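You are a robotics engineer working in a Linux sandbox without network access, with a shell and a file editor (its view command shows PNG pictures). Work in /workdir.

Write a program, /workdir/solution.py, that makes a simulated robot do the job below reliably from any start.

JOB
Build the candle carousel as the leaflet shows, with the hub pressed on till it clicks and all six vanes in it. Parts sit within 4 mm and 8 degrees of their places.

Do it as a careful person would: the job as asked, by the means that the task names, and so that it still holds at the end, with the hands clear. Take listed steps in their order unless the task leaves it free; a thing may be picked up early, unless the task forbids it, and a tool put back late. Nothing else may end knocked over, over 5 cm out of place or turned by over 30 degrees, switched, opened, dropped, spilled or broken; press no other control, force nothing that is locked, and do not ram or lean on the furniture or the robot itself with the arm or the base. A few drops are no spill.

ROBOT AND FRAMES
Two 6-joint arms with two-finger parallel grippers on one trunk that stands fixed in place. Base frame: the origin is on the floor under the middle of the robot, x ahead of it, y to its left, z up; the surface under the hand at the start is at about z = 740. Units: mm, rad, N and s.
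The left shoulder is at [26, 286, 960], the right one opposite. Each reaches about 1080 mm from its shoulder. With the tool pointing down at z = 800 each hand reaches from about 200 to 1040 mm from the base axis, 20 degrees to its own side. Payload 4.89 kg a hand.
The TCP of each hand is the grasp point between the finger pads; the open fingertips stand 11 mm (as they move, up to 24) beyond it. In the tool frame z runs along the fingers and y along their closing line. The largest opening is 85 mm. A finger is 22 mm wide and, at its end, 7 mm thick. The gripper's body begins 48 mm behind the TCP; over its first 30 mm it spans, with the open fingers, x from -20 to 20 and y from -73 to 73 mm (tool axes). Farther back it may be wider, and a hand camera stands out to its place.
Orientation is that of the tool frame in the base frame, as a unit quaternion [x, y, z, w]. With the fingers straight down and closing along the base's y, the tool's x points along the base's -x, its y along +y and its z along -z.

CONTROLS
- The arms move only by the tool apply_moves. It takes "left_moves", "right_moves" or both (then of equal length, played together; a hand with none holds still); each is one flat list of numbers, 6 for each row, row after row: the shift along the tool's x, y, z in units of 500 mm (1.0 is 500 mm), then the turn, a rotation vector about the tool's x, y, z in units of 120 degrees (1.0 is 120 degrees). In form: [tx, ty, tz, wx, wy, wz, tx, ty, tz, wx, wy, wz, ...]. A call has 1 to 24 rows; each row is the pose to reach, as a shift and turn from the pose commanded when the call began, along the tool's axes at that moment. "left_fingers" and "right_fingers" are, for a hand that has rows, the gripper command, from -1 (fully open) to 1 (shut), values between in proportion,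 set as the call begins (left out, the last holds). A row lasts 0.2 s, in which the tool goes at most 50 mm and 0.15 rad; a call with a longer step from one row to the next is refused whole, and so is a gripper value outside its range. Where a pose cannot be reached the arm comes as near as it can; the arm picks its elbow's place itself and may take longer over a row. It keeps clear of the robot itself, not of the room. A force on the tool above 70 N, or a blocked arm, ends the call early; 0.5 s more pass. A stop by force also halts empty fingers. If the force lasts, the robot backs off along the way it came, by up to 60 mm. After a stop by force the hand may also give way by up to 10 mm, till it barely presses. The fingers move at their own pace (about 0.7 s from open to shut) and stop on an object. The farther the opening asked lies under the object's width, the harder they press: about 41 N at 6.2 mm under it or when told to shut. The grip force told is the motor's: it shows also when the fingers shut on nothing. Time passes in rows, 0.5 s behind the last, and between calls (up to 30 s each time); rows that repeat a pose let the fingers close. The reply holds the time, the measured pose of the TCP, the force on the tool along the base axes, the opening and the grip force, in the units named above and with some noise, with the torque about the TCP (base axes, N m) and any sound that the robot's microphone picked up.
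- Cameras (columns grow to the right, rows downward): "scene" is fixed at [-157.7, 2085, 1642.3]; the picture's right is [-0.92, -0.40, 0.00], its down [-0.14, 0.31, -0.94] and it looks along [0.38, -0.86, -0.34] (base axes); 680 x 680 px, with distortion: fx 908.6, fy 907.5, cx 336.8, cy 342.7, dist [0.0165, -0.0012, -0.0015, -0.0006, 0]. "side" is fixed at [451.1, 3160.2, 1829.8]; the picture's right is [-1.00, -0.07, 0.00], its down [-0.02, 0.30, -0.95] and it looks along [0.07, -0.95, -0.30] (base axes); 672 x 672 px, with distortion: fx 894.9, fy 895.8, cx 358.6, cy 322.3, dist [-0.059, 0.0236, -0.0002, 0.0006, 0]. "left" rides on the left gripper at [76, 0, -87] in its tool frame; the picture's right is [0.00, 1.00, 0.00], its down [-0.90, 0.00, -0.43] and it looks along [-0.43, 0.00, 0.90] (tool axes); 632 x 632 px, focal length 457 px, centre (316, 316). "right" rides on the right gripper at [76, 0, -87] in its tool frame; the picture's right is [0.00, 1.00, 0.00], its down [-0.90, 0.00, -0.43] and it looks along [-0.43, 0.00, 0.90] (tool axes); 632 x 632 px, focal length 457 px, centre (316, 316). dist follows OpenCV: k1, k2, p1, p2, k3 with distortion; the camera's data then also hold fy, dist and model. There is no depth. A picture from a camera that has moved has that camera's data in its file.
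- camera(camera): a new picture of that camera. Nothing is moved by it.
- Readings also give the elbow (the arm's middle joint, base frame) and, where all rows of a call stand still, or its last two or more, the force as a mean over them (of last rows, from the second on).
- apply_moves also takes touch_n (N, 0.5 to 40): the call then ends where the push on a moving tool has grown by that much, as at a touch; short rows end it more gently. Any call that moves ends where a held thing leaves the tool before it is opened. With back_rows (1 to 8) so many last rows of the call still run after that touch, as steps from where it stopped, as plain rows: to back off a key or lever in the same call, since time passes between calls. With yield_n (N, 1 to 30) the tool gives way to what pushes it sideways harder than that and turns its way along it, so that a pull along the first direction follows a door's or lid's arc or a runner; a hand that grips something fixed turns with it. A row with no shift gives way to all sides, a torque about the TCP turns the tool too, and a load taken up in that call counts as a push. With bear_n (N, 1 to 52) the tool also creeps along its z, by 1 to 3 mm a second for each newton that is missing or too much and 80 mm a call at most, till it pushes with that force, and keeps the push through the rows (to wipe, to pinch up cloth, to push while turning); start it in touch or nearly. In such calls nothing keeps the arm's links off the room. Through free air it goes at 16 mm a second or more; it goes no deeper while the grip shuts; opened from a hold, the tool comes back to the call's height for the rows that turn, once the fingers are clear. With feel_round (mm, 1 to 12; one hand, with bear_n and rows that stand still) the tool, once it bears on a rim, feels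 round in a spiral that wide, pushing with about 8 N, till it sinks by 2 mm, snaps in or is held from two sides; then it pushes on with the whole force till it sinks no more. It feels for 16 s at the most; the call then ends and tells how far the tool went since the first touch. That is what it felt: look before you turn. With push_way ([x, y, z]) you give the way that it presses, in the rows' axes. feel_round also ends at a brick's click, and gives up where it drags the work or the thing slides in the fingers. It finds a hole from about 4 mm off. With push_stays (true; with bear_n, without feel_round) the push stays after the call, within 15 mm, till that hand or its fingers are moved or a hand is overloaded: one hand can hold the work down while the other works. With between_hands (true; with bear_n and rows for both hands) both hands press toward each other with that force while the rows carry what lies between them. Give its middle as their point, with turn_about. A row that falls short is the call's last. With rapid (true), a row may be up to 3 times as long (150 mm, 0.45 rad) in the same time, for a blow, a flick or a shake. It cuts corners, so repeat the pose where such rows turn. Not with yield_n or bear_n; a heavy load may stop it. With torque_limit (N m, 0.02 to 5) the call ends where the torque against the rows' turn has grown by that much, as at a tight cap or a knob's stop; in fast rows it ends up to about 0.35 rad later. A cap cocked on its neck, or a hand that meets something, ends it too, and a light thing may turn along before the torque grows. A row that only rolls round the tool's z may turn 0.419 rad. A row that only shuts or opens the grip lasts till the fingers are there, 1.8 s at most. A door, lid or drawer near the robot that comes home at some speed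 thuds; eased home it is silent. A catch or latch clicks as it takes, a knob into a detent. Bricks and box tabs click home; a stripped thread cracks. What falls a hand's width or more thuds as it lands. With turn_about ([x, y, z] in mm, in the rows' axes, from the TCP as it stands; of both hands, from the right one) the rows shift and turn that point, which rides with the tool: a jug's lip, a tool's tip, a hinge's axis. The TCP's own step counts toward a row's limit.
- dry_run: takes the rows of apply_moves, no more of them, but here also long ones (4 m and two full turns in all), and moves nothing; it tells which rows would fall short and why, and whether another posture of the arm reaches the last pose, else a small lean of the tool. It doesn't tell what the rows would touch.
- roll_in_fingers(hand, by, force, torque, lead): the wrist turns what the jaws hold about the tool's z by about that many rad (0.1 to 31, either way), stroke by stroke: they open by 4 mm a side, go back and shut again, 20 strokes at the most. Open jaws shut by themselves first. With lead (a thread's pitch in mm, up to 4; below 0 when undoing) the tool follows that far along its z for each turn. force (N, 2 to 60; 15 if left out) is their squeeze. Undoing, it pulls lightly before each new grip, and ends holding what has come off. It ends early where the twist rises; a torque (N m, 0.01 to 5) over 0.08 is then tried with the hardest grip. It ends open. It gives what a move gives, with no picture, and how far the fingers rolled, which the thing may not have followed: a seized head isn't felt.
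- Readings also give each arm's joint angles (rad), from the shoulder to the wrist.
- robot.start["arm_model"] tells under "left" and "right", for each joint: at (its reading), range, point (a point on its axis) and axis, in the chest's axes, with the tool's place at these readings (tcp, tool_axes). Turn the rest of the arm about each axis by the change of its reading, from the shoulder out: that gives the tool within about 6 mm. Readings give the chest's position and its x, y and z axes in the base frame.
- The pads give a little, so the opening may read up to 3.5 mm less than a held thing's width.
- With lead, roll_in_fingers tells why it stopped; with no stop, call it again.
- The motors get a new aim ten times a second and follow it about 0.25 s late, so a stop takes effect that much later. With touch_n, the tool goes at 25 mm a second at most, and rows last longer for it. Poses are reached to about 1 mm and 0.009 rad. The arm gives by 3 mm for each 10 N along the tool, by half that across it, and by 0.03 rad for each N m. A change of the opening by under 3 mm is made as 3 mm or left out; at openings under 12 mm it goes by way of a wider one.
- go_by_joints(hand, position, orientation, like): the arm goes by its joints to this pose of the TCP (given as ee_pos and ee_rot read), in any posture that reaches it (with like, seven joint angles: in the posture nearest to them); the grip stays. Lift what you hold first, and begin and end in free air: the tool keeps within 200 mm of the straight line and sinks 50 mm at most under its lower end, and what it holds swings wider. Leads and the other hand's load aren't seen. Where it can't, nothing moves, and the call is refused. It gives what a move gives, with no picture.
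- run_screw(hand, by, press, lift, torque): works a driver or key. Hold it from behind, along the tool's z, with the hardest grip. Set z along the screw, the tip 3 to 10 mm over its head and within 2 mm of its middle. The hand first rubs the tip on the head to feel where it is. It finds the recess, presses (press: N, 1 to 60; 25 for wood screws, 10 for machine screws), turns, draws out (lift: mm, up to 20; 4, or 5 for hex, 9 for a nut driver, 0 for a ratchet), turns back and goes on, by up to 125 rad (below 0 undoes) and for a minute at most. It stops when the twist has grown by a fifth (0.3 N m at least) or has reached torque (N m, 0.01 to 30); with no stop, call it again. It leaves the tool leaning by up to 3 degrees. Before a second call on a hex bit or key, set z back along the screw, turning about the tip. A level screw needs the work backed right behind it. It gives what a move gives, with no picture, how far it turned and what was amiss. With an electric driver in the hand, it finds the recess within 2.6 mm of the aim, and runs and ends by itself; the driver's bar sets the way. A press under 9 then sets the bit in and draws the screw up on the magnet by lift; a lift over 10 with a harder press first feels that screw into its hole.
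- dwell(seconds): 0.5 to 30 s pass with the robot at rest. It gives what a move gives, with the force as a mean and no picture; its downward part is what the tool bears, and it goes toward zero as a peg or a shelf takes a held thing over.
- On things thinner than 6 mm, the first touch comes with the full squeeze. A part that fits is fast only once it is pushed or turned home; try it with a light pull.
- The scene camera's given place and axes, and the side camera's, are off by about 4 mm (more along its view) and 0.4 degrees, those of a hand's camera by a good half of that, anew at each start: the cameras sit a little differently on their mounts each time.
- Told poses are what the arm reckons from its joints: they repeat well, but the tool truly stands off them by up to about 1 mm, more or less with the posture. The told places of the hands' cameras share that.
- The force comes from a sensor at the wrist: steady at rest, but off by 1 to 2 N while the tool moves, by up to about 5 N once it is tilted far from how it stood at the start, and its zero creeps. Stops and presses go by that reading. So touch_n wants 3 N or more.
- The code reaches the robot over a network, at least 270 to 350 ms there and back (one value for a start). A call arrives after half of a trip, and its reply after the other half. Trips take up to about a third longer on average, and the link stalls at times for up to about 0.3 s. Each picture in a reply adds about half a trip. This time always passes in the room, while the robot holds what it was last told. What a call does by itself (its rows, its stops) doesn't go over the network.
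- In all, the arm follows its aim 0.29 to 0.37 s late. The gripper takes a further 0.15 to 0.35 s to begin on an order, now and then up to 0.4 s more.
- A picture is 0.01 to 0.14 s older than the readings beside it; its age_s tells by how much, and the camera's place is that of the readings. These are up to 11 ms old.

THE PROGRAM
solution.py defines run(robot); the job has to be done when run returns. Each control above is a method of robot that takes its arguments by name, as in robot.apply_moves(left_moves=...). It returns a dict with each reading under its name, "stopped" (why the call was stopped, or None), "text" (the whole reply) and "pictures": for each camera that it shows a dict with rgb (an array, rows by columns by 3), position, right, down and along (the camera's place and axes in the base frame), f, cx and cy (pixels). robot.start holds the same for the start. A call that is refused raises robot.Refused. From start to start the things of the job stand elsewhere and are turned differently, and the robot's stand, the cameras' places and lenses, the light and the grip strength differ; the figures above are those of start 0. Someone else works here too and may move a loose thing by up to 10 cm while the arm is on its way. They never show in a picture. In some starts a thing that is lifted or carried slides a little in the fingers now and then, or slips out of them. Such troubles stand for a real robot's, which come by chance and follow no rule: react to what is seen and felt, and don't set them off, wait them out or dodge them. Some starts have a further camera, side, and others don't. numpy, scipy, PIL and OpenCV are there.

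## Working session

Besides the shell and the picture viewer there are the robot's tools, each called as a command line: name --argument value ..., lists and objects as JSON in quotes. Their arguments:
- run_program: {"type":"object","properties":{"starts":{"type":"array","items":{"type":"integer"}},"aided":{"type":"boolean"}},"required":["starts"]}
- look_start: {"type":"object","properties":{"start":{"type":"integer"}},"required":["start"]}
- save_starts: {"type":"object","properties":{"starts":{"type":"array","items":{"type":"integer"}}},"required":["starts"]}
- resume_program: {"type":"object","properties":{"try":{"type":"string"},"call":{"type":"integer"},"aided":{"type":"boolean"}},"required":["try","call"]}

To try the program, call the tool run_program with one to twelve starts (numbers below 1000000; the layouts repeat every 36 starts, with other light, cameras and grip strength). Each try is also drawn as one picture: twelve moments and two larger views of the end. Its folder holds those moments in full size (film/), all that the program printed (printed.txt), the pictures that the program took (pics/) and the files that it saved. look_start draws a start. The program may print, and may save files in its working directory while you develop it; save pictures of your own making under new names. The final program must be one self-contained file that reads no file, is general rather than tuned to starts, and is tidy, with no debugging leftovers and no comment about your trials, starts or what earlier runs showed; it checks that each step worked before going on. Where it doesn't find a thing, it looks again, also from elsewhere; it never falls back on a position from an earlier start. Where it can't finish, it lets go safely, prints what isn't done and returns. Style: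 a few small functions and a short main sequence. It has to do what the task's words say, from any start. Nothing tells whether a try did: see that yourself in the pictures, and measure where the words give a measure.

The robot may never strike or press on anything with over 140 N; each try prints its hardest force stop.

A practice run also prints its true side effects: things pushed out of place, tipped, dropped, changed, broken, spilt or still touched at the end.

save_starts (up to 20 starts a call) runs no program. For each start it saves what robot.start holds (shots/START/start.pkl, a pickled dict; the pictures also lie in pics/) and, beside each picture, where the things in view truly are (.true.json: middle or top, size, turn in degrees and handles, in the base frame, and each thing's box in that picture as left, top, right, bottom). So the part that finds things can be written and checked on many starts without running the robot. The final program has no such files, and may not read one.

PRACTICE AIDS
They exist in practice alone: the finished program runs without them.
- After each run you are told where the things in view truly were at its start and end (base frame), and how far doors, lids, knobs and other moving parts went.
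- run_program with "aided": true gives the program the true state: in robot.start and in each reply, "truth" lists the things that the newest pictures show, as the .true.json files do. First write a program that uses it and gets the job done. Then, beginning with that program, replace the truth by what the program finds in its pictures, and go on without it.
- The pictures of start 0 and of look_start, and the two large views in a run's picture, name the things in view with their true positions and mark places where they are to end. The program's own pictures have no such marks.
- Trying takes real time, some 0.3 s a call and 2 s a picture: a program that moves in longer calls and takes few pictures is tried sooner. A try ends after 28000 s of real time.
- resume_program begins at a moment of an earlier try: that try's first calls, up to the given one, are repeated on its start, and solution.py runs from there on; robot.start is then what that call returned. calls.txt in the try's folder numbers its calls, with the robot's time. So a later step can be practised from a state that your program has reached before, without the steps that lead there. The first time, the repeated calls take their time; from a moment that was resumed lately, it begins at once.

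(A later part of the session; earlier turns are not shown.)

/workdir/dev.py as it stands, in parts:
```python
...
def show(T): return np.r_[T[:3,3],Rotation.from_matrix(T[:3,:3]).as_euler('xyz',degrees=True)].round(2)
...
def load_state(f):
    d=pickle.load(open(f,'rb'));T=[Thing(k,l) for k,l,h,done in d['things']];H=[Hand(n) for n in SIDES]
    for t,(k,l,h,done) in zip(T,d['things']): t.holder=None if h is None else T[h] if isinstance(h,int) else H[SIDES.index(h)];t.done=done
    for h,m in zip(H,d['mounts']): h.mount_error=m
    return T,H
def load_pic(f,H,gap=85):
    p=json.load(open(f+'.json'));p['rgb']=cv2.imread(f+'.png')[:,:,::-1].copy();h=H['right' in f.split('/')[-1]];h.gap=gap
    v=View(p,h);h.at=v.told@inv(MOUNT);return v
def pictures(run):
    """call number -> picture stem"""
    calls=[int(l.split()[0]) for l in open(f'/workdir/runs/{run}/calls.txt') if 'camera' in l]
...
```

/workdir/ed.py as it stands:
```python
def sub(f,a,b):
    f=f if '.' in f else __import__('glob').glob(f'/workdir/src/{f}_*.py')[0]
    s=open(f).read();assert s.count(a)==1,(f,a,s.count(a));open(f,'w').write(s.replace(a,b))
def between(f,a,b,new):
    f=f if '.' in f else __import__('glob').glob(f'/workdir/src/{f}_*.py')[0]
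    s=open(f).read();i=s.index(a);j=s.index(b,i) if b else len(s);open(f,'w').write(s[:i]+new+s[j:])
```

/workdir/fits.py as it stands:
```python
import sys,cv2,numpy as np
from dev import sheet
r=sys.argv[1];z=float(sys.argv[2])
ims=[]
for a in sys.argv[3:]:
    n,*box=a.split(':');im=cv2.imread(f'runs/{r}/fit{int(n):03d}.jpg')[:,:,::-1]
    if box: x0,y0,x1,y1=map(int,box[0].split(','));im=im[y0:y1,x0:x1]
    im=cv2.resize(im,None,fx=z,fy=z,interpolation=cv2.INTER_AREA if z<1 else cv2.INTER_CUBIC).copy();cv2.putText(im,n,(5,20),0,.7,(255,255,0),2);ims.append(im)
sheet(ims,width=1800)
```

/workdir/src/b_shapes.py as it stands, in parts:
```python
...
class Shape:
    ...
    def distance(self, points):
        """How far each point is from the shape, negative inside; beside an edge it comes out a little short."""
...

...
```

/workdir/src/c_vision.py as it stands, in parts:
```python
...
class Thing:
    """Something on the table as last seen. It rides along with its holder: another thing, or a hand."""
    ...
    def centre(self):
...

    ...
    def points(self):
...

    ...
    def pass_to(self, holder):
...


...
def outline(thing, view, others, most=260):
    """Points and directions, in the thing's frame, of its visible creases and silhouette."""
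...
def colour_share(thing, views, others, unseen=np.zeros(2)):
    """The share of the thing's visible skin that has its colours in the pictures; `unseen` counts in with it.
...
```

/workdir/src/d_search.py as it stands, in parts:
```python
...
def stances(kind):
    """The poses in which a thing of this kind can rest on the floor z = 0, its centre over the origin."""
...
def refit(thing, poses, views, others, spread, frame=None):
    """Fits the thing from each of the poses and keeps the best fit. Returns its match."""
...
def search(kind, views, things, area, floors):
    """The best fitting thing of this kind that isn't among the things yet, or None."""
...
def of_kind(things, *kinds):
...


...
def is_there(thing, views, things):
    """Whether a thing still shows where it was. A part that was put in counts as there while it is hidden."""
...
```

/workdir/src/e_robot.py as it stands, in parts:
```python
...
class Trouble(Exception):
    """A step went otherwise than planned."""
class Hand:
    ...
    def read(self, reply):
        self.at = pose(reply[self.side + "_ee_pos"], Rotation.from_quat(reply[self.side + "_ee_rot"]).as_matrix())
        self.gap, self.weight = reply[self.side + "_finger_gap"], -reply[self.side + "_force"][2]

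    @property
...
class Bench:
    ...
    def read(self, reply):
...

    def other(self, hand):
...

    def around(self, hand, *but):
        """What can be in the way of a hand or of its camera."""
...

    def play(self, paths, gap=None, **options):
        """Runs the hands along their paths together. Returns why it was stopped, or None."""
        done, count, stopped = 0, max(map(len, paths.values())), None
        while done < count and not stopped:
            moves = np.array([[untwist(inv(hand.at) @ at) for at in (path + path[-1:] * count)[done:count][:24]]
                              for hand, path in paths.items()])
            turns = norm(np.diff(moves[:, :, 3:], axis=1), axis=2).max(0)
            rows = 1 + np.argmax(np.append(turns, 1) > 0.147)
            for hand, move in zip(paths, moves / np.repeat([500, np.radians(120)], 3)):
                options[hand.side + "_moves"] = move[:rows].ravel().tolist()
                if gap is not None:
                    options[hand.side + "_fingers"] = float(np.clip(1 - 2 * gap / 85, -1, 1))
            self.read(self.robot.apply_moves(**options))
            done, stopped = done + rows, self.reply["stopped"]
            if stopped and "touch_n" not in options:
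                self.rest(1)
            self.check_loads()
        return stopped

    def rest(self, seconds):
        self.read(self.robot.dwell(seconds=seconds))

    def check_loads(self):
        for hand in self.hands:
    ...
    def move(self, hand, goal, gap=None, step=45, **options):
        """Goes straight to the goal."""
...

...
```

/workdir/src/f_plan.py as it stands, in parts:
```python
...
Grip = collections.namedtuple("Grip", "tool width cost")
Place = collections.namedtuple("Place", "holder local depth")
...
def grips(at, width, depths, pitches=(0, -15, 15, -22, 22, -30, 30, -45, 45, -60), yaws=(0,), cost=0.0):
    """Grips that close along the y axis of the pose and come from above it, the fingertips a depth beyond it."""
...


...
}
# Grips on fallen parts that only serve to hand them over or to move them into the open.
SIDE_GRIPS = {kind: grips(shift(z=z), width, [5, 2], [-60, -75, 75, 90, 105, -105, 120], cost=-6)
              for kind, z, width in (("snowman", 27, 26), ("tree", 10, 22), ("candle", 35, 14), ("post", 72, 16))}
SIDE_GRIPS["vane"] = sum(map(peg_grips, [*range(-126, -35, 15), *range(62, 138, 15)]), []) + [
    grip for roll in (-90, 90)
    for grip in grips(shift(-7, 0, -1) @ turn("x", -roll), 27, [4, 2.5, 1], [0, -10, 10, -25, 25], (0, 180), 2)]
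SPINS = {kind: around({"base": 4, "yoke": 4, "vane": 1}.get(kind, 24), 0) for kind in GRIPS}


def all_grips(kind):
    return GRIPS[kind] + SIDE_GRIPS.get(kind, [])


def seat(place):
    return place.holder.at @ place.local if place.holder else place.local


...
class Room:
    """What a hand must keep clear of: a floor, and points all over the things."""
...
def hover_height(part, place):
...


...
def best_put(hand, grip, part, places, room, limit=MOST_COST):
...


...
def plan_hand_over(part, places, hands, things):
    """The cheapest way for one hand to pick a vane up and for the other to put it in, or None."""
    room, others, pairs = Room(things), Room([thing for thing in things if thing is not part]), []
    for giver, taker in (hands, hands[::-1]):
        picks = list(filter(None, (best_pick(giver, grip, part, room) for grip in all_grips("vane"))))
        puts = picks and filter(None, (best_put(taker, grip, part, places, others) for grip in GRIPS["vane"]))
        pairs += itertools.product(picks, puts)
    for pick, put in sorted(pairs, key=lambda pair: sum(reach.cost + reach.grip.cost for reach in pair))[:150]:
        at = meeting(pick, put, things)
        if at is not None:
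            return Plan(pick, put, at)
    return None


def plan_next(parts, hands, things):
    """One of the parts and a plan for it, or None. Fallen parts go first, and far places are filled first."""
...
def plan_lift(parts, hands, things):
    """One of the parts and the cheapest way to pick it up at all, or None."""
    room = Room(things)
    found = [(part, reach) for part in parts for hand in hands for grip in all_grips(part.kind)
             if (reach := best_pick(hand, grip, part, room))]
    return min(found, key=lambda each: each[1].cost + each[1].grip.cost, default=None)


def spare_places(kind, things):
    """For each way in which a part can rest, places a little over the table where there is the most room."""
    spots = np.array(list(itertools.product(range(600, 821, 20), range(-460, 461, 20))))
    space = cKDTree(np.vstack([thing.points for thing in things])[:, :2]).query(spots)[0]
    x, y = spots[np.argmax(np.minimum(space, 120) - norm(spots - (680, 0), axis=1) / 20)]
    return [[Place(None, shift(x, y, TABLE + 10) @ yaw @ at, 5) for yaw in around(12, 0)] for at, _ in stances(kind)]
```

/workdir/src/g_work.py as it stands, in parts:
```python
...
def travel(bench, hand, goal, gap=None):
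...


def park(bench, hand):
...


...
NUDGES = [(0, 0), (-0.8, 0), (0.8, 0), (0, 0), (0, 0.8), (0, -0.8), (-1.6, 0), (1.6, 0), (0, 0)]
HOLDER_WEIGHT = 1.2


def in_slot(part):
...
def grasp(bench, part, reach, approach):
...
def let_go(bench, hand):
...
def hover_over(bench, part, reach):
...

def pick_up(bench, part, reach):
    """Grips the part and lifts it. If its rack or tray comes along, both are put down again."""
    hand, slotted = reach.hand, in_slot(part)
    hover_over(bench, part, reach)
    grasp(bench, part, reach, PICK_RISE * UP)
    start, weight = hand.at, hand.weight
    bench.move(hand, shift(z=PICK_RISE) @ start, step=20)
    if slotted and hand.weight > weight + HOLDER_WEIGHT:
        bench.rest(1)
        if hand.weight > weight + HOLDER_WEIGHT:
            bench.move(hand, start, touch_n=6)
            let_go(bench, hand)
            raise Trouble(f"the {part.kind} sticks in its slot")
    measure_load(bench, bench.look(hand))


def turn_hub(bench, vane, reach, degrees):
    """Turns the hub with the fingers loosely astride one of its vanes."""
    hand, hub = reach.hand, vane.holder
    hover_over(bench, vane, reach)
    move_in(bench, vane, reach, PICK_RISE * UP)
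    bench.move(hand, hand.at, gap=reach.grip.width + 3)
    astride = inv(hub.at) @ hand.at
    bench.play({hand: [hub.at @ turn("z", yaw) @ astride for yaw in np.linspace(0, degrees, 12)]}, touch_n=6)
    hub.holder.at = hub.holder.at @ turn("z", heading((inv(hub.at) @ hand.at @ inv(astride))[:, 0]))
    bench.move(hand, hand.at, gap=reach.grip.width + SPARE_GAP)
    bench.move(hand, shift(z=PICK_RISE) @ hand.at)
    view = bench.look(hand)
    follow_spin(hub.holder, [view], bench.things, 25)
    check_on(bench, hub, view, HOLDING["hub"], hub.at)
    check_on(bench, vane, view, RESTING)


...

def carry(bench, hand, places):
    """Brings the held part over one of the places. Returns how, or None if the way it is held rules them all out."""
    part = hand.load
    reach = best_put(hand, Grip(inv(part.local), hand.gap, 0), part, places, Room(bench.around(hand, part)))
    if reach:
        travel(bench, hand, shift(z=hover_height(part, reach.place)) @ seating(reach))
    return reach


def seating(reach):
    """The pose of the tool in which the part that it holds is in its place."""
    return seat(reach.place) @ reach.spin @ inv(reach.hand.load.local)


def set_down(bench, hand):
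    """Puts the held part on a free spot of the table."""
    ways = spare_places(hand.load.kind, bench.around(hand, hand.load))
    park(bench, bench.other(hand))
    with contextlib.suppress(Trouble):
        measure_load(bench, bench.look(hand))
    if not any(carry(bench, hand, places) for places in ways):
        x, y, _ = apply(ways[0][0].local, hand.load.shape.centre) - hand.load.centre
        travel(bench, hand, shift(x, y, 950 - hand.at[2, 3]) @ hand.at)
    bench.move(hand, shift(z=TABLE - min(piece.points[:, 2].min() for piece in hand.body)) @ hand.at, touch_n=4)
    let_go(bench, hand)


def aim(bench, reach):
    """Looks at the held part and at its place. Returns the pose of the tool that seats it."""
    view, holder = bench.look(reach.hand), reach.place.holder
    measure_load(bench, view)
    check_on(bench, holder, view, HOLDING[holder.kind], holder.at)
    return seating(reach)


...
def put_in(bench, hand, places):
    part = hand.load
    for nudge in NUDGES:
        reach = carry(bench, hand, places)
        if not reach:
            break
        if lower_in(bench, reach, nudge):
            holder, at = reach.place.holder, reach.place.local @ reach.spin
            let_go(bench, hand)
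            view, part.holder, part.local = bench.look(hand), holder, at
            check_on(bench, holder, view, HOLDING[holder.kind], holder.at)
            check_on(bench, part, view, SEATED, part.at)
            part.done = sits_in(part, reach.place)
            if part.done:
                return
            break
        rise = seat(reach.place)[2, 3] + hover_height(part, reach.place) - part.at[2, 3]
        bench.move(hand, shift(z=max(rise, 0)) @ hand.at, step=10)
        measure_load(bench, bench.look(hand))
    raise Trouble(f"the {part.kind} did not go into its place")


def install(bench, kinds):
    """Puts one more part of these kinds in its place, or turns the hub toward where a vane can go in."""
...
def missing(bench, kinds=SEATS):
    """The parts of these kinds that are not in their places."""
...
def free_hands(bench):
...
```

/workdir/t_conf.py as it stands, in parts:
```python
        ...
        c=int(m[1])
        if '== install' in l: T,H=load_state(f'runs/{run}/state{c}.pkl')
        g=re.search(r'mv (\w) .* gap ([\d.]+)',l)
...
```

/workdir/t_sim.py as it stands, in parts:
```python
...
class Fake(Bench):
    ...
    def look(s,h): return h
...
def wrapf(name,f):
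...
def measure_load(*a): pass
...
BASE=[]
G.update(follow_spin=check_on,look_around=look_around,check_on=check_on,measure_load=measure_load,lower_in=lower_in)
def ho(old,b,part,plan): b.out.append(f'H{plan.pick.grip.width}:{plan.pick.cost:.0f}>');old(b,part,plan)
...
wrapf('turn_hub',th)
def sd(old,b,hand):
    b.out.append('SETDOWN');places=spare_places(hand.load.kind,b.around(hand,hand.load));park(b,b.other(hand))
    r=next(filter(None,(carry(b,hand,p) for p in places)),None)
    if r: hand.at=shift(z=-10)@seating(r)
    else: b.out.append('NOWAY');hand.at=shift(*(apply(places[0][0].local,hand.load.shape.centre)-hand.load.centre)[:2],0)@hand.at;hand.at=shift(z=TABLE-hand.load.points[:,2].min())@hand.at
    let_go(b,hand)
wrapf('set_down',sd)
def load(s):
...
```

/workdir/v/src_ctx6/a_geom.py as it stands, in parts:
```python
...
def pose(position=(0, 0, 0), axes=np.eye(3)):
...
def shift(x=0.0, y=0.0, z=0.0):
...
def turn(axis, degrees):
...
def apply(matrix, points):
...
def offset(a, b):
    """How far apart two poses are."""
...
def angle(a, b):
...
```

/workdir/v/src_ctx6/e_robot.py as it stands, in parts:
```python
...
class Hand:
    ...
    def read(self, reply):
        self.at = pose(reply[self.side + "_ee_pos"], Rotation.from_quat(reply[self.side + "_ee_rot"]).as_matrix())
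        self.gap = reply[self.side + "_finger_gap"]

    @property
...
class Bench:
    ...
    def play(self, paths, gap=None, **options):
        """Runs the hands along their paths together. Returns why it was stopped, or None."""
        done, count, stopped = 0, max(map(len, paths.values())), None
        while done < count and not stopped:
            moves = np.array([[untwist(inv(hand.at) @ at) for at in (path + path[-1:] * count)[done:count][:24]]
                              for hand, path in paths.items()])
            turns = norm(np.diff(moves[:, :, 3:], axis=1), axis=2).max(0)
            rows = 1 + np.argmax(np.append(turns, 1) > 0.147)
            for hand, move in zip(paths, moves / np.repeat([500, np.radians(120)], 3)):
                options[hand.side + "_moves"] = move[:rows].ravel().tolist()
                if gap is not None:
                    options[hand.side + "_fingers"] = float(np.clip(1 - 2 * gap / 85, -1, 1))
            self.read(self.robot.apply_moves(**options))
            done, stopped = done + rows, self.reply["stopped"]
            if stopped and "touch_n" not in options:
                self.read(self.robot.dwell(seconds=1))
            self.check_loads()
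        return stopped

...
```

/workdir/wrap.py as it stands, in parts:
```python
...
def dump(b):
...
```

View /workdir/v/m.png

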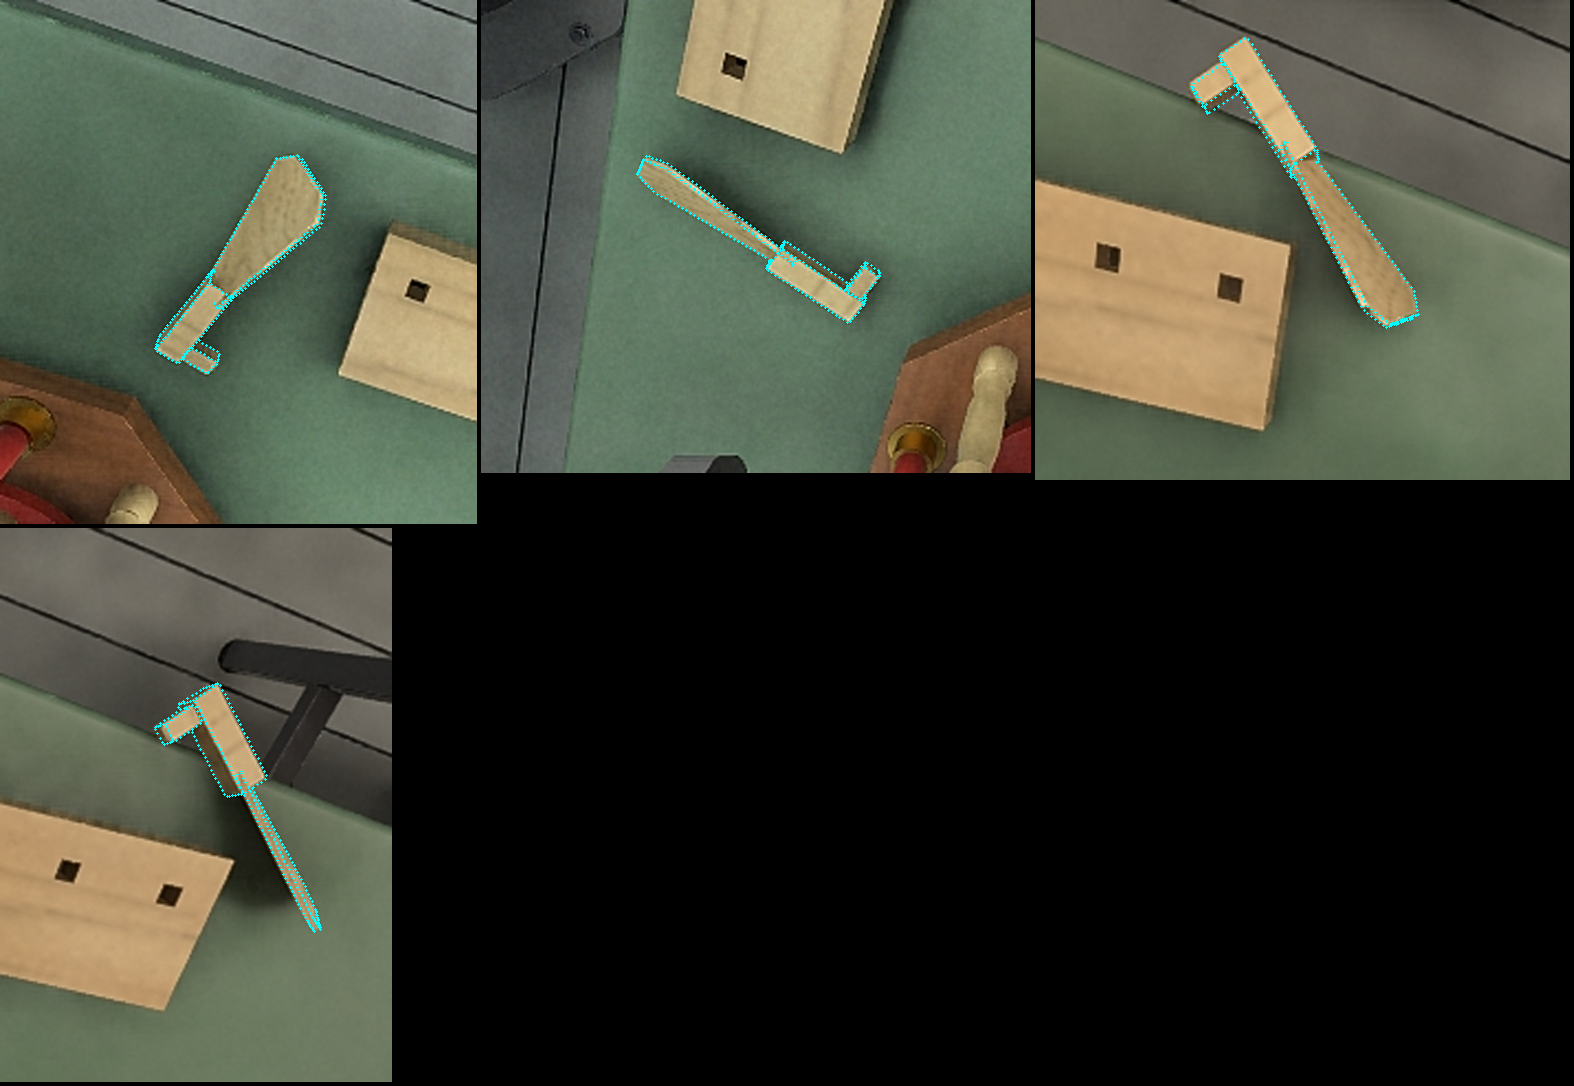

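```bash
cd /workdir && cat t_free.py | head -40
```

```text
from dev import *
import re,sys
def mk(v): return pose(v[:3],Rotation.from_euler('xyz',v[3:],degrees=True).as_matrix())
for run in sys.argv[1:]:
    P=pictures(run);L=open(f'runs/{run}/log.txt').read().split('\n')
    S=sorted(int(re.findall(r'state(\d+)',f)[0]) for f in glob.glob(f'runs/{run}/state*.pkl'));base=0 if S[0]==19 else S[0]
    gap=85;shut=False;out=collections.defaultdict(list);kind=None
    for l in L:
        if m:=re.search(r'plan (\w+)',l): kind=m[1]
        if m:=re.search(r' mv .* gap (\S+)',l):
            if 'fingers' in l: shut="': 1.0" in l
            if shut: gap=float(m[1])
        m=re.search(r'\[(\d+) .*fit#(\d+) (\w+) .* at \((.*)\)',l)
        if not m or m[3]!=kind or not shut or int(m[1])+base not in P: continue
        n=int(m[1])+base;T,H=load_state(f'runs/{run}/state{max(s for s in S if s<=n)}.pkl');v=load_pic(P[n],H,gap)
        t=Thing(kind,mk(np.array(list(map(float,m[4].split())))));O=[o for o in T if o.done or o.kind=='base'];pads=v.hand.at@shift(z=14);b=t.at
        sight=apply(inv(pads),t.centre)-apply(inv(pads),v.camera[:3,3])
        settle(t,[v],O,GRIPPED,pads@turn('y',heading(sight[::-2])));m1,a1=t.match,t.at
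        t.at=b;settle(t,[v],O,SLID,pads,reach=16);d=apply(inv(pads),t.at[:3,3])-apply(inv(pads),a1[:3,3])
        out[kind].append((int(m[2]),m1,t.match-m1,d[0],d[2]))
    for k,r in out.items():
        r=np.array(r);print(run[4:],k,len(r),'gain',r[:,2].mean().round(2),r[:,2].max().round(2),'dx,dz',r[:,3:].mean(0).round(1),r[:,3:].std(0).round(1),[(int(x[0]),*map(float,x[1:].round(2))) for x in r if x[2]>.05][:5])
```

```bash
cd /workdir && cat > t_tmp.py <<'E'
"""holder match in the view after lifting a slotted part"""
from dev import *
import re,sys
out=collections.defaultdict(list)
for run in sys.argv[1:]:
    P=pictures(run);L=open(f'runs/{run}/log.txt').read()
    for m in re.finditer(r'\[(\d+) \d+s\] == install(.*?)(?=\[\d+ \d+s\] == install|\Z)',L,re.S):
        F=re.findall(r'\[(\d+) \d+s\]   fit#(\d+) (\w+) .*at \((.*)\)',m[2])
        if len(F)<2 or F[0][2] not in SLOTS or F[1][2]!=F[0][2] or 'sticks' in m[2]: continue
        T,H=load_state(f'runs/{run}/state{m[1]}.pkl');p=list(map(float,F[1][3].split()));p0=list(map(float,F[0][3].split()))
        part=min(of_kind(T,F[0][2]),key=lambda t:norm(t.at[:3,3]-p0[:3]))
        if not in_slot(part): continue
        holder=part.holder;part.holder=None;part.at=pose(p[:3],Rotation.from_euler('xyz',p[3:],degrees=True).as_matrix())
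        v=load_pic(P[int(F[1][0])],H,14);others=[t for t in T if t is not holder];at=holder.at
        n=len(outline(holder,v,others)[0])
        a=refit(holder,[at],[v],others,RESTING);d=offset(holder.at,at)
        holder.at=shift(z=60)@at;b=fit(holder,[v],others,RESTING)*colour_share(holder,[v],others)**.5
        out[part.kind].append((round(a,2),round(b,2),n,round(d,1),run[-2:],F[1][1]))
for k,v in out.items(): print(k,len(v),*[tuple(map(lambda x:x if isinstance(x,str) else float(x),e)) for e in sorted(v)[:5]],'maxlift',max(e[1] for e in v),'maxd',max(e[3] for e in v))
E
python3 t_tmp.py 016_start20 018_start12 018_start4[1-5] 018_start5[0-3]
```

```text
Traceback (most recent call last):
  File "/workdir/t_tmp.py", line 6, in <module>
    P=pictures(run);L=open(f'runs/{run}/log.txt').read()
  File "/workdir/dev.py", line 54, in pictures
    calls=[int(l.split()[0]) for l in open(f'/workdir/runs/{run}/calls.txt') if 'camera' in l]
                                      ~~~~^^^^^^^^^^^^^^^^^^^^^^^^^^^^^^^^^^
FileNotFoundError: [Errno 2] No such file or directory: '/workdir/runs/018_start4[1-5]/calls.txt'
```

```bash
cd /workdir && python3 t_tmp.py 016_start20 018_start{12,41,42,43,44,45,50,51,52,53}; python3 fits.py 016_start20 0.8 242
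```

```text
candle 36 (0.77, 0.04, 260.0, 0.4, '53', '56') (0.79, 0.03, 245.0, 0.5, '45', '42') (0.79, 0.06, 260.0, 1.5, '52', '72') (0.8, 0.06, 260.0, 0.7, '50', '86') (0.81, 0.04, 260.0, 0.3, '42', '42') maxlift 0.16 maxd 2.0
post 33 (0.88, 0.04, 124.0, 0.9, '20', '104') (0.9, 0.09, 116.0, 0.5, '12', '96') (0.92, 0.06, 91.0, 0.7, '44', '98') (0.92, 0.25, 260.0, 0.7, '44', '119') (0.92, 0.37, 166.0, 0.1, '42', '82') maxlift 0.46 maxd 0.9
vane 30 (0.05, 0.66, 208.0, 2.1, '20', '242') (0.83, 0.06, 243.0, 1.1, '45', '215') (0.83, 0.1, 179.0, 0.6, '45', '198') (0.84, 0.05, 230.0, 1.4, '52', '180') (0.84, 0.05, 232.0, 0.4, '42', '195') maxlift 0.66 maxd 2.1
```

```bash
cd /workdir && python3 - <<'E'
from ed import *
between('g','def pick_up(','def turn_hub(','''def pick_up(bench, part, reach):
    """Grips the part and lifts it. If its rack or tray comes along, both are put down again."""
    hand, holder = reach.hand, in_slot(part) and part.holder
    hover_over(bench, part, reach)
    grasp(bench, part, reach, PICK_RISE * UP)
    start = hand.at
    bench.move(hand, shift(z=PICK_RISE) @ start, step=20)
    view = bench.look(hand)
    if holder and not is_there(holder, [view], bench.things):
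        bench.move(hand, start, touch_n=6)
        let_go(bench, hand)
        raise Trouble(f"the {part.kind} sticks in its slot")
    measure_load(bench, view)


''')
sub('g','HOLDER_WEIGHT = 1.2\n','')
sub('e','''        self.gap, self.weight = reply[self.side + "_finger_gap"], -reply[self.side + "_force"][2]
''','''        self.gap = reply[self.side + "_finger_gap"]
''')
sub('e','''                self.rest(1)
''','''                self.read(self.robot.dwell(seconds=1))
''')
sub('e','''    def rest(self, seconds):
        self.read(self.robot.dwell(seconds=seconds))

''','')
between('f','SIDE_GRIPS["vane"] =','SPINS =','''SIDE_GRIPS["vane"] = sum(map(peg_grips, [*range(-126, -35, 15), *range(62, 138, 15)]), []) + [
    grip for roll in (-90, 90)
    for grip in grips(shift(-7, 0, -1) @ turn("x", -roll), 27, [4, 2.5, 1], [0, -10, 10, -25, 25], (0, 180), 2)]
# Grips on the arm of a fallen vane, which leave no room for the other hand.
LIFTING_GRIPS = {"vane": [grip for roll in (-90, 90, 180) for grip in grips(
    shift(20, 0, 6) @ turn("x", -roll), 12, [4, 2, 0, -2], [0, -15, 15, -30, 30, -45, 45], (0, 180))]}
''')
sub('f','''    found = [(part, reach) for part in parts for hand in hands for grip in all_grips(part.kind)
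             if (reach''','''    found = [(part, reach) for part in parts for hand in hands
             for grip in all_grips(part.kind) + LIFTING_GRIPS.get(part.kind, [])
             if (reach''')
sub('t_sim.py','G.update(follow_spin=check_on,','G.update(is_there=lambda *a:True,follow_spin=check_on,')
E
cat > t_drop.py <<'E'
"""t_drop.py KIND N [seed]: drop the next part of that kind anywhere, then plan the recovery offline"""
from t_sim import *
import re
kind,N=sys.argv[1],int(sys.argv[2]);R=np.random.default_rng(int((sys.argv[3:] or [0])[0]));ok=0;res=[]
states=[]
for f in glob.glob('runs/018_*/log.txt'):
    for c,k in re.findall(r'\[(\d+) \d+s\] == install \((.*)\)',open(f).read()):
        if kind in k: states.append(f.replace('log.txt',f'state{c}.pkl'))
states.sort()
for n in range(N):
    f=states[R.integers(len(states))];T,H=load_state(f)
    loose=[t for t in of_kind(T,kind) if not t.done]
    if not loose: continue
    t=loose[R.integers(len(loose))];t.pass_to(None);O=[o for o in T if o is not t];base,=of_kind(T,'base');room=Room(O,-1e9);home=t.centre
    S=list(stances(kind));si=R.integers(len(S))
    while True:
        p=home+(base.centre-home)*R.uniform(0,1.1)+R.normal(0,50,3)
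        t.at=shift(p[0],p[1],TABLE)@turn('z',R.uniform(0,360))@S[si][0]
        if room.distance(t.shape,t.at,5)>1 and min(o.distance(t.points).min() for o in O)>1 and t.points[:,0].min()>430: break
    start=t.at.copy();b=Fake(T);kinds=next(k for k in STEPS if kind in k);b.travelling=False
    try:
        for i in range(14):
            if missing(b,kinds):
                try: G['install'](b,kinds)
                except Trouble as e:
                    if 'open' not in str(e) or b.out.count('SETDOWN')>3: raise
                    free_hands(b)
        good=not missing(b,kinds)
    except Trouble as e: good=False;b.out.append(str(e)[:22])
    gapto=Room(O,-1e9).distance(t.shape,start,60)
    res.append(good)
    if not good or any('TIGHT' in o or 'NOWAY' in o for o in b.out):
        print(kind,n,'OK' if good else 'FAIL',f[9:],'stance',si,show(start).round(),'base',base.centre[:2].round(),f'r {norm((apply(start,t.shape.centre)-base.centre)[:2]):.0f} gap {gapto:.0f}',*[o for o in b.out if not re.match(r'(va|H\d|\w\w[LR])',o)],flush=True)
        pickle.dump((f,T.index(t),start),open(f'v/drop_{kind}{n}.pkl','wb'))
print(kind,sum(res),'of',len(res))
E
export OMP_NUM_THREADS=1 OPENBLAS_NUM_THREADS=1; (timeout 560 python3 t_sim.py 6 12 11 30 | cut -c1-200; for k in yoke hub turntable; do timeout 150 python3 t_drop.py $k 12; done) > v/a.txt 2>&1 & (for k in tree snowman candle post; do timeout 140 python3 t_drop.py $k 16; done) > v/b.txt 2>&1; wait; cat v/a.txt v/b.txt | cut -c1-220
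```

```text
6 [689. -88.] 23s cpu 607s H27:2> vaR15:2 H27:2> vaR15:3 vaL0:2 vaR0:4 vaR0:5 SETDOWN H27:3> vaR15:7
12 [750.  -9.] 26s cpu 594s H8:6> vaR0:2 H8:6> vaR0:2 vaL0:3 vaL0:5 vaL0:6 SETDOWN H27:1> vaR15:6
11 [704.  21.] 56s cpu 662s H27:2> vaR15:3 H8:6> vaR0:2 H8:6> vaR0:5 vaL0:3 vaL0:5 SETDOWN H27:2> vaR15:6
30 [780. -66.] 58s cpu 613s H27:2> vaR15:3 H8:6> vaR0:2 vaR0:3 vaL0:7 vaL-15:8 SETDOWN H8:6> vaR0:7
yoke 12 of 12
hub 12 of 12
turntable 5 FAIL start50/state19.pkl stance 2 [ 614. -116.  803.  180.   70.  -47.] base [689.  56.] r 172 gap 9 no way was found to fe
turntable 7 FAIL start52/state19.pkl stance 2 [ 434. -179.  803.  180.   70. -168.] base [620. -17.] r 179 gap 9 no way was found to fe
turntable 8 FAIL start49/state19.pkl stance 2 [ 518. -380.  803. -180.   70.  -64.] base [631. -49.] r 297 gap 3 no way was found to fe
turntable 9 of 12
tree 16 of 16
<sys>:0: UserWarning: Gimbal lock detected. Setting third angle to zero since it is not possible to uniquely determine all angles.
snowman 1 FAIL start47/state37.pkl stance 1 [ 616. -118.  753.   -1.   90.    0.] base [704.  19.] r 148 gap 5 no way was found to fe
snowman 3 FAIL start52/state36.pkl stance 1 [ 730. -120.  753.  -83.   90.    0.] base [620. -18.] r 135 gap 10 SETDOWN SETDOWN SETDOWN SETDOWN the snowman has to be 
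snowman 5 of 7
<sys>:0: UserWarning: Gimbal lock detected. Setting third angle to zero since it is not possible to uniquely determine all angles.
candle 3 FAIL start53/state124.pkl stance 1 [ 780. -151.  747.  -23.   90.    0.] base [695.  12.] r 191 gap 12 SETDOWN SETDOWN SETDOWN SETDOWN the candle has to be m
candle 5 FAIL start49/state151.pkl stance 1 [ 760. -187.  747. -172.   90.    0.] base [630. -49.] r 164 gap 18 SETDOWN SETDOWN SETDOWN SETDOWN the candle has to be m
candle 10 FAIL start49/state102.pkl stance 1 [ 574. -210.  747.   79.   90.    0.] base [630. -50.] r 201 gap 2 no way was found to fe
candle 11 OK start42/state102.pkl stance 1 [ 661. -247.  747.  -53.   90.    0.] base [687. -88.] r 131 gap 1 SETDOWN NOWAY LIMIT-14 LIMIT-14 LONGROW96/0.03 LIMIT-14
candle 13 FAIL start50/state158.pkl stance 1 [ 719.  -60.  747. -175.   90.    0.] base [690.  56.] r 112 gap 3 no way was found to fe
candle 12 of 16
<sys>:0: UserWarning: Gimbal lock detected. Setting third angle to zero since it is not possible to uniquely determine all angles.
post 0 FAIL start52/state201.pkl stance 1 [ 525. -130.  749.   -1.   90.    0.] base [619. -18.] r 113 gap 2 no way was found to fe
post 3 FAIL start47/state220.pkl stance 1 [846. -28. 749. 148.  90.   0.] base [704.  18.] r 118 gap 2 no way was found to fe
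post 14 of 16
```

```bash
cd /workdir && cat > t_tmp.py <<'E'
from t_sim import *
import warnings;warnings.simplefilter('ignore')
for name in sys.argv[1:]:
    f,i,at=pickle.load(open(f'v/drop_{name}.pkl','rb'));T,H=load_state(f);t=T[i];t.pass_to(None);t.at=at;b=Fake(T);kinds=next(k for k in STEPS if t.kind in k)
    for n in range(9):
        if not missing(b,kinds): break
        t0=time.time()
        try: G['install'](b,kinds);print('  in',f'{time.time()-t0:.0f}s')
        except Trouble as e:
            h=next((h for h in b.hands if h.load),None)
            if not h: print(e);break
            g=inv(t.local);free_hands(b);print(name,h.side,'grip pitch',round(angle(g[:3,2],-UP)),'cam',g[2,0].round(1),'->',show(t.at).round(),'axis',t.at[:3,2].round(1),f'{time.time()-t0:.0f}s')
            if b.out.count('SETDOWN')>2: break
E
python3 t_tmp.py snowman3 candle3 candle5 candle11
```

```text
  in 3s
  in 3s
snowman3 right grip pitch 75 cam -1.0 -> [ 788. -320.  753.  -90.   75.  -90.] axis [1. 0. 0.] 5s
snowman3 right grip pitch 75 cam -1.0 -> [ 788. -320.  753.  -90.   75.  -90.] axis [1. 0. 0.] 2s
snowman3 right grip pitch 75 cam -1.0 -> [ 788. -320.  753.  -90.   75.  -90.] axis [1. 0. 0.] 2s
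  in 2s
  in 1s
candle3 right grip pitch 75 cam -1.0 -> [ 785. -420.  747.   -0.   90.    0.] axis [1. 0. 0.] 2s
candle3 right grip pitch 75 cam -1.0 -> [ 785. -420.  747.   -0.   90.    0.] axis [1. 0. 0.] 1s
candle3 right grip pitch 75 cam -1.0 -> [ 785. -420.  747.   -0.   90.    0.] axis [1. 0. 0.] 1s
candle5 right grip pitch 90 cam 1.0 -> [ 855. -340.  747. -180.   90.    0.] axis [-1.  0.  0.] 4s
candle5 right grip pitch 90 cam 1.0 -> [ 855. -340.  747. -180.   90.    0.] axis [-1.  0.  0.] 2s
candle5 right grip pitch 90 cam 1.0 -> [ 855. -340.  747. -180.   90.    0.] axis [-1.  0.  0.] 2s
  in 2s
  in 1s
candle11 right grip pitch 105 cam -1.0 -> [799. 312. 747. -53.  90.   0.] axis [0.6 0.8 0. ] 3s
  in 1s
```

```bash
cd /workdir && python3 - <<'E'
from ed import *
between('f','# Grips on fallen parts that','SPINS =','''# Grips on a fallen vane that leave its arm free for the other hand.
PASSING_GRIPS = sum(map(peg_grips, [*range(-126, -35, 15), *range(62, 138, 15)]), []) + [
    grip for roll in (-90, 90)
    for grip in grips(shift(-7, 0, -1) @ turn("x", -roll), 27, [4, 2.5, 1], [0, -10, 10, -25, 25], (0, 180), 2)]
# Grips that only serve to move a fallen part into the open.
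LIFTING_GRIPS = {
    "turntable": side_grips((70, 12), (100, 12)),
    "snowman": side_grips((27, 26), (8, 22)) + end_grips(64),
    "tree": side_grips((10, 22), (33, 24)) + end_grips(63),
    "candle": side_grips((35, 14), (8, 14), (55, 14)) + end_grips(69),
    "post": side_grips((72, 16), (20, 18), (122, 18)),
    "vane": [grip for roll in (-90, 90, 180) for grip in grips(
        shift(20, 0, 6) @ turn("x", -roll), 12, [4, 2, 0, -2], [0, -15, 15, -30, 30, -45, 45], (0, 180))],
}
''')
sub('f','''GRIPS = {
    "base"''','''def side_grips(*spots):
    """Grips across a round part that lies on its side; each spot is a height along it and its width there."""
    return [grip for rank, (z, width) in enumerate(spots)
            for grip in grips(shift(z=z), width, [5, 2], [-60, -75, 75, 90, 105, -105, 120], cost=3 * rank - 6)]


def end_grips(length):
    return [grip for x in (0, -6, 6) for grip in grips(shift(x, 0, length / 2) @ turn("x", 90), length, [5], [0], cost=15)]


GRIPS = {
    "base"''')
sub('f','''def all_grips(kind):
    return GRIPS[kind] + SIDE_GRIPS.get(kind, [])


''','')
sub('f','''for grip in all_grips("vane"))))''','''for grip in GRIPS["vane"] + PASSING_GRIPS)))''')
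sub('f','''             for grip in all_grips(part.kind) + LIFTING_GRIPS.get(part.kind, [])''','''             for grip in GRIPS[part.kind] + LIFTING_GRIPS.get(part.kind, [])''')
between('f','def spare_places(','','''def spare_spot(things):
    """A point on the table where there is the most room."""
    spots = np.array(list(itertools.product(range(600, 821, 20), range(-460, 461, 20))))
    space = cKDTree(np.vstack([thing.points for thing in things])[:, :2]).query(spots)[0]
    return np.append(spots[np.argmax(np.minimum(space, 120) - norm(spots - (680, 0), axis=1) / 20)], TABLE)


def plan_put(hand, places, things):
    """The cheapest way to bring the held part to one of the places, or None."""
    return best_put(hand, Grip(inv(hand.load.local), hand.gap, 0), hand.load, places, Room(things))


def plan_set_down(hand, spot, hands, things):
    """A way to put the held part on the spot, if possible so that it can go into its place from there; or None."""
    kind, fallback = hand.load.kind, None
    for at, yaws in stances(kind):
        places = [Place(None, pose(spot) @ yaw @ at, 15) for yaw in around(12 if len(yaws) > 1 else 1, 0)]
        reaches = filter(None, (plan_put(hand, [place], things) for place in places))
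        for reach in sorted(reaches, key=lambda reach: reach.cost)[:8]:
            part, fallback = Thing(kind, seat(reach.place)), fallback or reach
            if plan_next([part], hands, things + [part]):
                return reach
    return fallback


''')
between('g','def carry(','def seating(','''def carry(bench, reach):
    """Brings the held part over its place."""
    travel(bench, reach.hand, shift(z=hover_height(reach.hand.load, reach.place)) @ seating(reach))


''')
between('g','def set_down(','def aim(','''def set_down(bench, hand):
    """Puts the held part on a free spot of the table."""
    park(bench, bench.other(hand))
    with contextlib.suppress(Trouble):
        measure_load(bench, bench.look(hand))
    others = bench.around(hand, hand.load)
    spot = spare_spot(others)
    if reach := plan_set_down(hand, spot, bench.hands, others):
        carry(bench, reach)
    else:
        x, y, _ = spot - hand.load.centre
        travel(bench, hand, shift(x, y, 950 - hand.at[2, 3]) @ hand.at)
    bench.move(hand, shift(z=TABLE - min(piece.points[:, 2].min() for piece in hand.body)) @ hand.at, touch_n=4)
    let_go(bench, hand)


''')
sub('g','''        reach = carry(bench, hand, places)
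        if not reach:
            break
''','''        reach = plan_put(hand, places, bench.around(hand, part))
        if not reach:
            break
        carry(bench, reach)
''')
between('t_sim.py','def sd(','wrapf(\'set_down\'','''def sd(old,b,hand):
    b.out.append('SETDOWN');park(b,b.other(hand));O=b.around(hand,hand.load);spot=spare_spot(O);r=plan_set_down(hand,spot,b.hands,O)
    if r: carry(b,r);hand.at=seating(r)
    else: b.out.append('NOWAY');hand.at=shift(*(spot-hand.load.centre)[:2],0)@hand.at;hand.at=shift(z=TABLE-hand.load.points[:,2].min())@hand.at
    let_go(b,hand)
''')
E
grep -n "def best_put" -A4 src/f_plan.py; python3 t_tmp.py snowman3 snowman1 candle3 candle5 candle11 candle10 candle13 post0 post3 turntable5 turntable7 turntable8
```

```text
155:def best_put(hand, grip, part, places, room, limit=MOST_COST):
156-    goals = [(seat(place), spin, place) for place in places for spin in SPINS[part.kind]]
157-    return best_reach(hand, grip, goals, room, hover_height(part, places[0]), limit)
158-
159-
  in 4s
  in 4s
snowman3 right grip pitch 75 cam -1.0 -> [ 792. -304.  753.   30.   90.    0.] axis [ 0.9 -0.5  0. ] 9s
  in 1s
  in 4s
  in 3s
snowman1 right grip pitch 105 cam -1.0 -> [ 572. -444.  753.   30.   90.    0.] axis [ 0.9 -0.5  0. ] 7s
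  in 2s
  in 2s
  in 1s
candle3 right grip pitch 75 cam -1.0 -> [ 790. -403.  747.   30.   90.    0.] axis [ 0.9 -0.5  0. ] 5s
  in 1s
candle5 right grip pitch 90 cam 1.0 -> [ 837. -310.  747.  120.   90.    0.] axis [-0.5 -0.9  0. ] 10s
  in 1s
  in 2s
  in 1s
candle11 right grip pitch 105 cam -1.0 -> [799. 312. 747. -53.  90.   0.] axis [0.6 0.8 0. ] 5s
  in 1s
  in 1s
  in 1s
  in 1s
no way was found to fetch a candle
candle13 right grip pitch 90 cam -0.0 -> [ 583. -470.  747.   90.   75.  150.] axis [0.5 0.9 0. ] 7s
  in 1s
  in 1s
  in 1s
post0 right grip pitch 105 cam -1.0 -> [ 758. -284.  749.   30.   90.    0.] axis [ 0.9 -0.5  0. ] 6s
  in 1s
post3 right grip pitch 90 cam 1.0 -> [ 662. -496.  749.   90.   75. -120.] axis [-0.9  0.5  0. ] 7s
  in 1s
turntable5 right grip pitch 60 cam -0.9 -> [ 600. -440.  740.    0.    0.  -45.] axis [0. 0. 1.] 5s
  in 1s
turntable7 right grip pitch 60 cam -0.9 -> [ 820. -320.  740.    0.    0.   60.] axis [-0.  0.  1.] 6s
  in 1s
turntable8 right grip pitch 60 cam -0.9 -> [ 820. -460.  740.    0.    0.   15.] axis [-0. -0.  1.] 6s
  in 1s
```

```bash
cd /workdir && export OMP_NUM_THREADS=1 OPENBLAS_NUM_THREADS=1; (nohup sh -c 'python3 t_drop.py vane 24; python3 t_sim.py $(seq 0 35)' > v/sim_a.txt 2>&1 &); cat > scan.py <<'E'
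"""scan.py NNN: near misses in a batch"""
import sys,re,glob,collections,numpy as np
N=collections.defaultdict(collections.Counter);E=collections.defaultdict(list)
for f in sorted(glob.glob(f'/workdir/runs/{sys.argv[1]}_*/log.txt')):
    L=open(f).read();s=f.split('start')[1].split('/')[0];o=[]
    for blk in L.split('== install')[1:]:
        k=re.findall(r'plan (\w+) .*cost',blk)
        if not k: continue
        k=k[-1];b=blk.split('TROUBLE')[0].split('bear_n')[0]
        n=len(re.findall(r'STOP.*touch',b))
        F=re.findall(rf'fit#(\d+) {k} (\S+) \w* d \((.*?)\) at \((.*?)\)',b)
        tries=max(1,(len(F)-1)//4) if len(F)>3 else 0
        if 'TROUBLE' not in blk and len(F)>3:
            N[k][tries]+=1;E[k].append(float(F[-1][3].split()[2]))
            if tries>2: o.append(f'{k}x{tries}#{F[0][0]}')
    for m in re.finditer(r'fit#(\d+) (\w+) (\S+) (\w*) d \((.*?)\)',L):
        d=np.array(list(map(float,m[5].split())))
        if float(m[3])<.38 or np.abs(d[:3]).max()>5 or np.abs(d[3:5]).max()>9: o.append(f'#{m[1]}{m[2][:4]}{m[3]}'+(f'(d{np.abs(d[:3]).max():.0f},{np.abs(d[3:5]).max():.0f})' if np.abs(d[:5]).max()>5 else ''))
    for m in re.finditer(r'\[(\d+) .*F\((.*?)\)(.*)',L):
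        if np.linalg.norm(list(map(float,m[2].split())))>14 and 'bear' not in m[0]: o.append(f'F@{m[1]}({m[2]})')
        elif re.search(r'heard: (?!snap)|short|reach|blocked',m[3]): o.append(f'@{m[1]}'+m[3].split('gap')[1][5:50])
    print(s,*o)
for k in N: print(k,sorted(N[k].items()),np.percentile(E[k],[0,50,100]))
E
python3 scan.py 018
```

```text
12 snowmanx3#11 vanex3#157
41 vanex7#185 vanex3#247 #250hub0.00 #268hub0.00 F@374(-1.8 -1.7 26.3)
42 postx3#81 vanex3#161 @240STOP heard: thud | stopped in row 5 (right ha F@305(-1.7 -0.3 22.0)
43 vanex3#146 F@283(-1.4 1.0 25.4)
44 treex3#31 vanex7#177 vanex7#254 #313hub0.00 #315hub0.00 #317hub0.00 #320hub0.00 #322hub0.00 #324hub0.00 F@426(-2.9 -0.6 24.2)
45 vanex3#157 vanex3#177
47 treex3#31 vanex3#183 vanex3#226
49 treex3#31 vanex3#173 vanex7#240 F@307(-1.3 -0.7 22.3)
50 treex3#21 vanex3#163 F@318(-3.0 -0.2 26.0)
51 vanex3#154 F@328(-2.0 0.0 25.4)
52 vanex3#159
53 treex3#21 vanex3#176 F@395(-1.1 0.1 25.6)
turntable [(1, 12)] [754.5 754.9 755.3]
snowman [(1, 11), (3, 1)] [783.6 784.6 785.4]
tree [(1, 19), (3, 5)] [783.8 785.2 786.3]
candle [(1, 48)] [768.6 770.2 771.2]
post [(1, 46), (2, 1), (3, 1)] [753.2  754.65 755.7 ]
yoke [(1, 12)] [882.3  882.75 883.4 ]
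hub [(1, 11), (2, 1)] [914.5  915.15 915.8 ]
vane [(1, 21), (2, 32), (3, 13), (7, 4)] [930.1 931.6 932.6]
```

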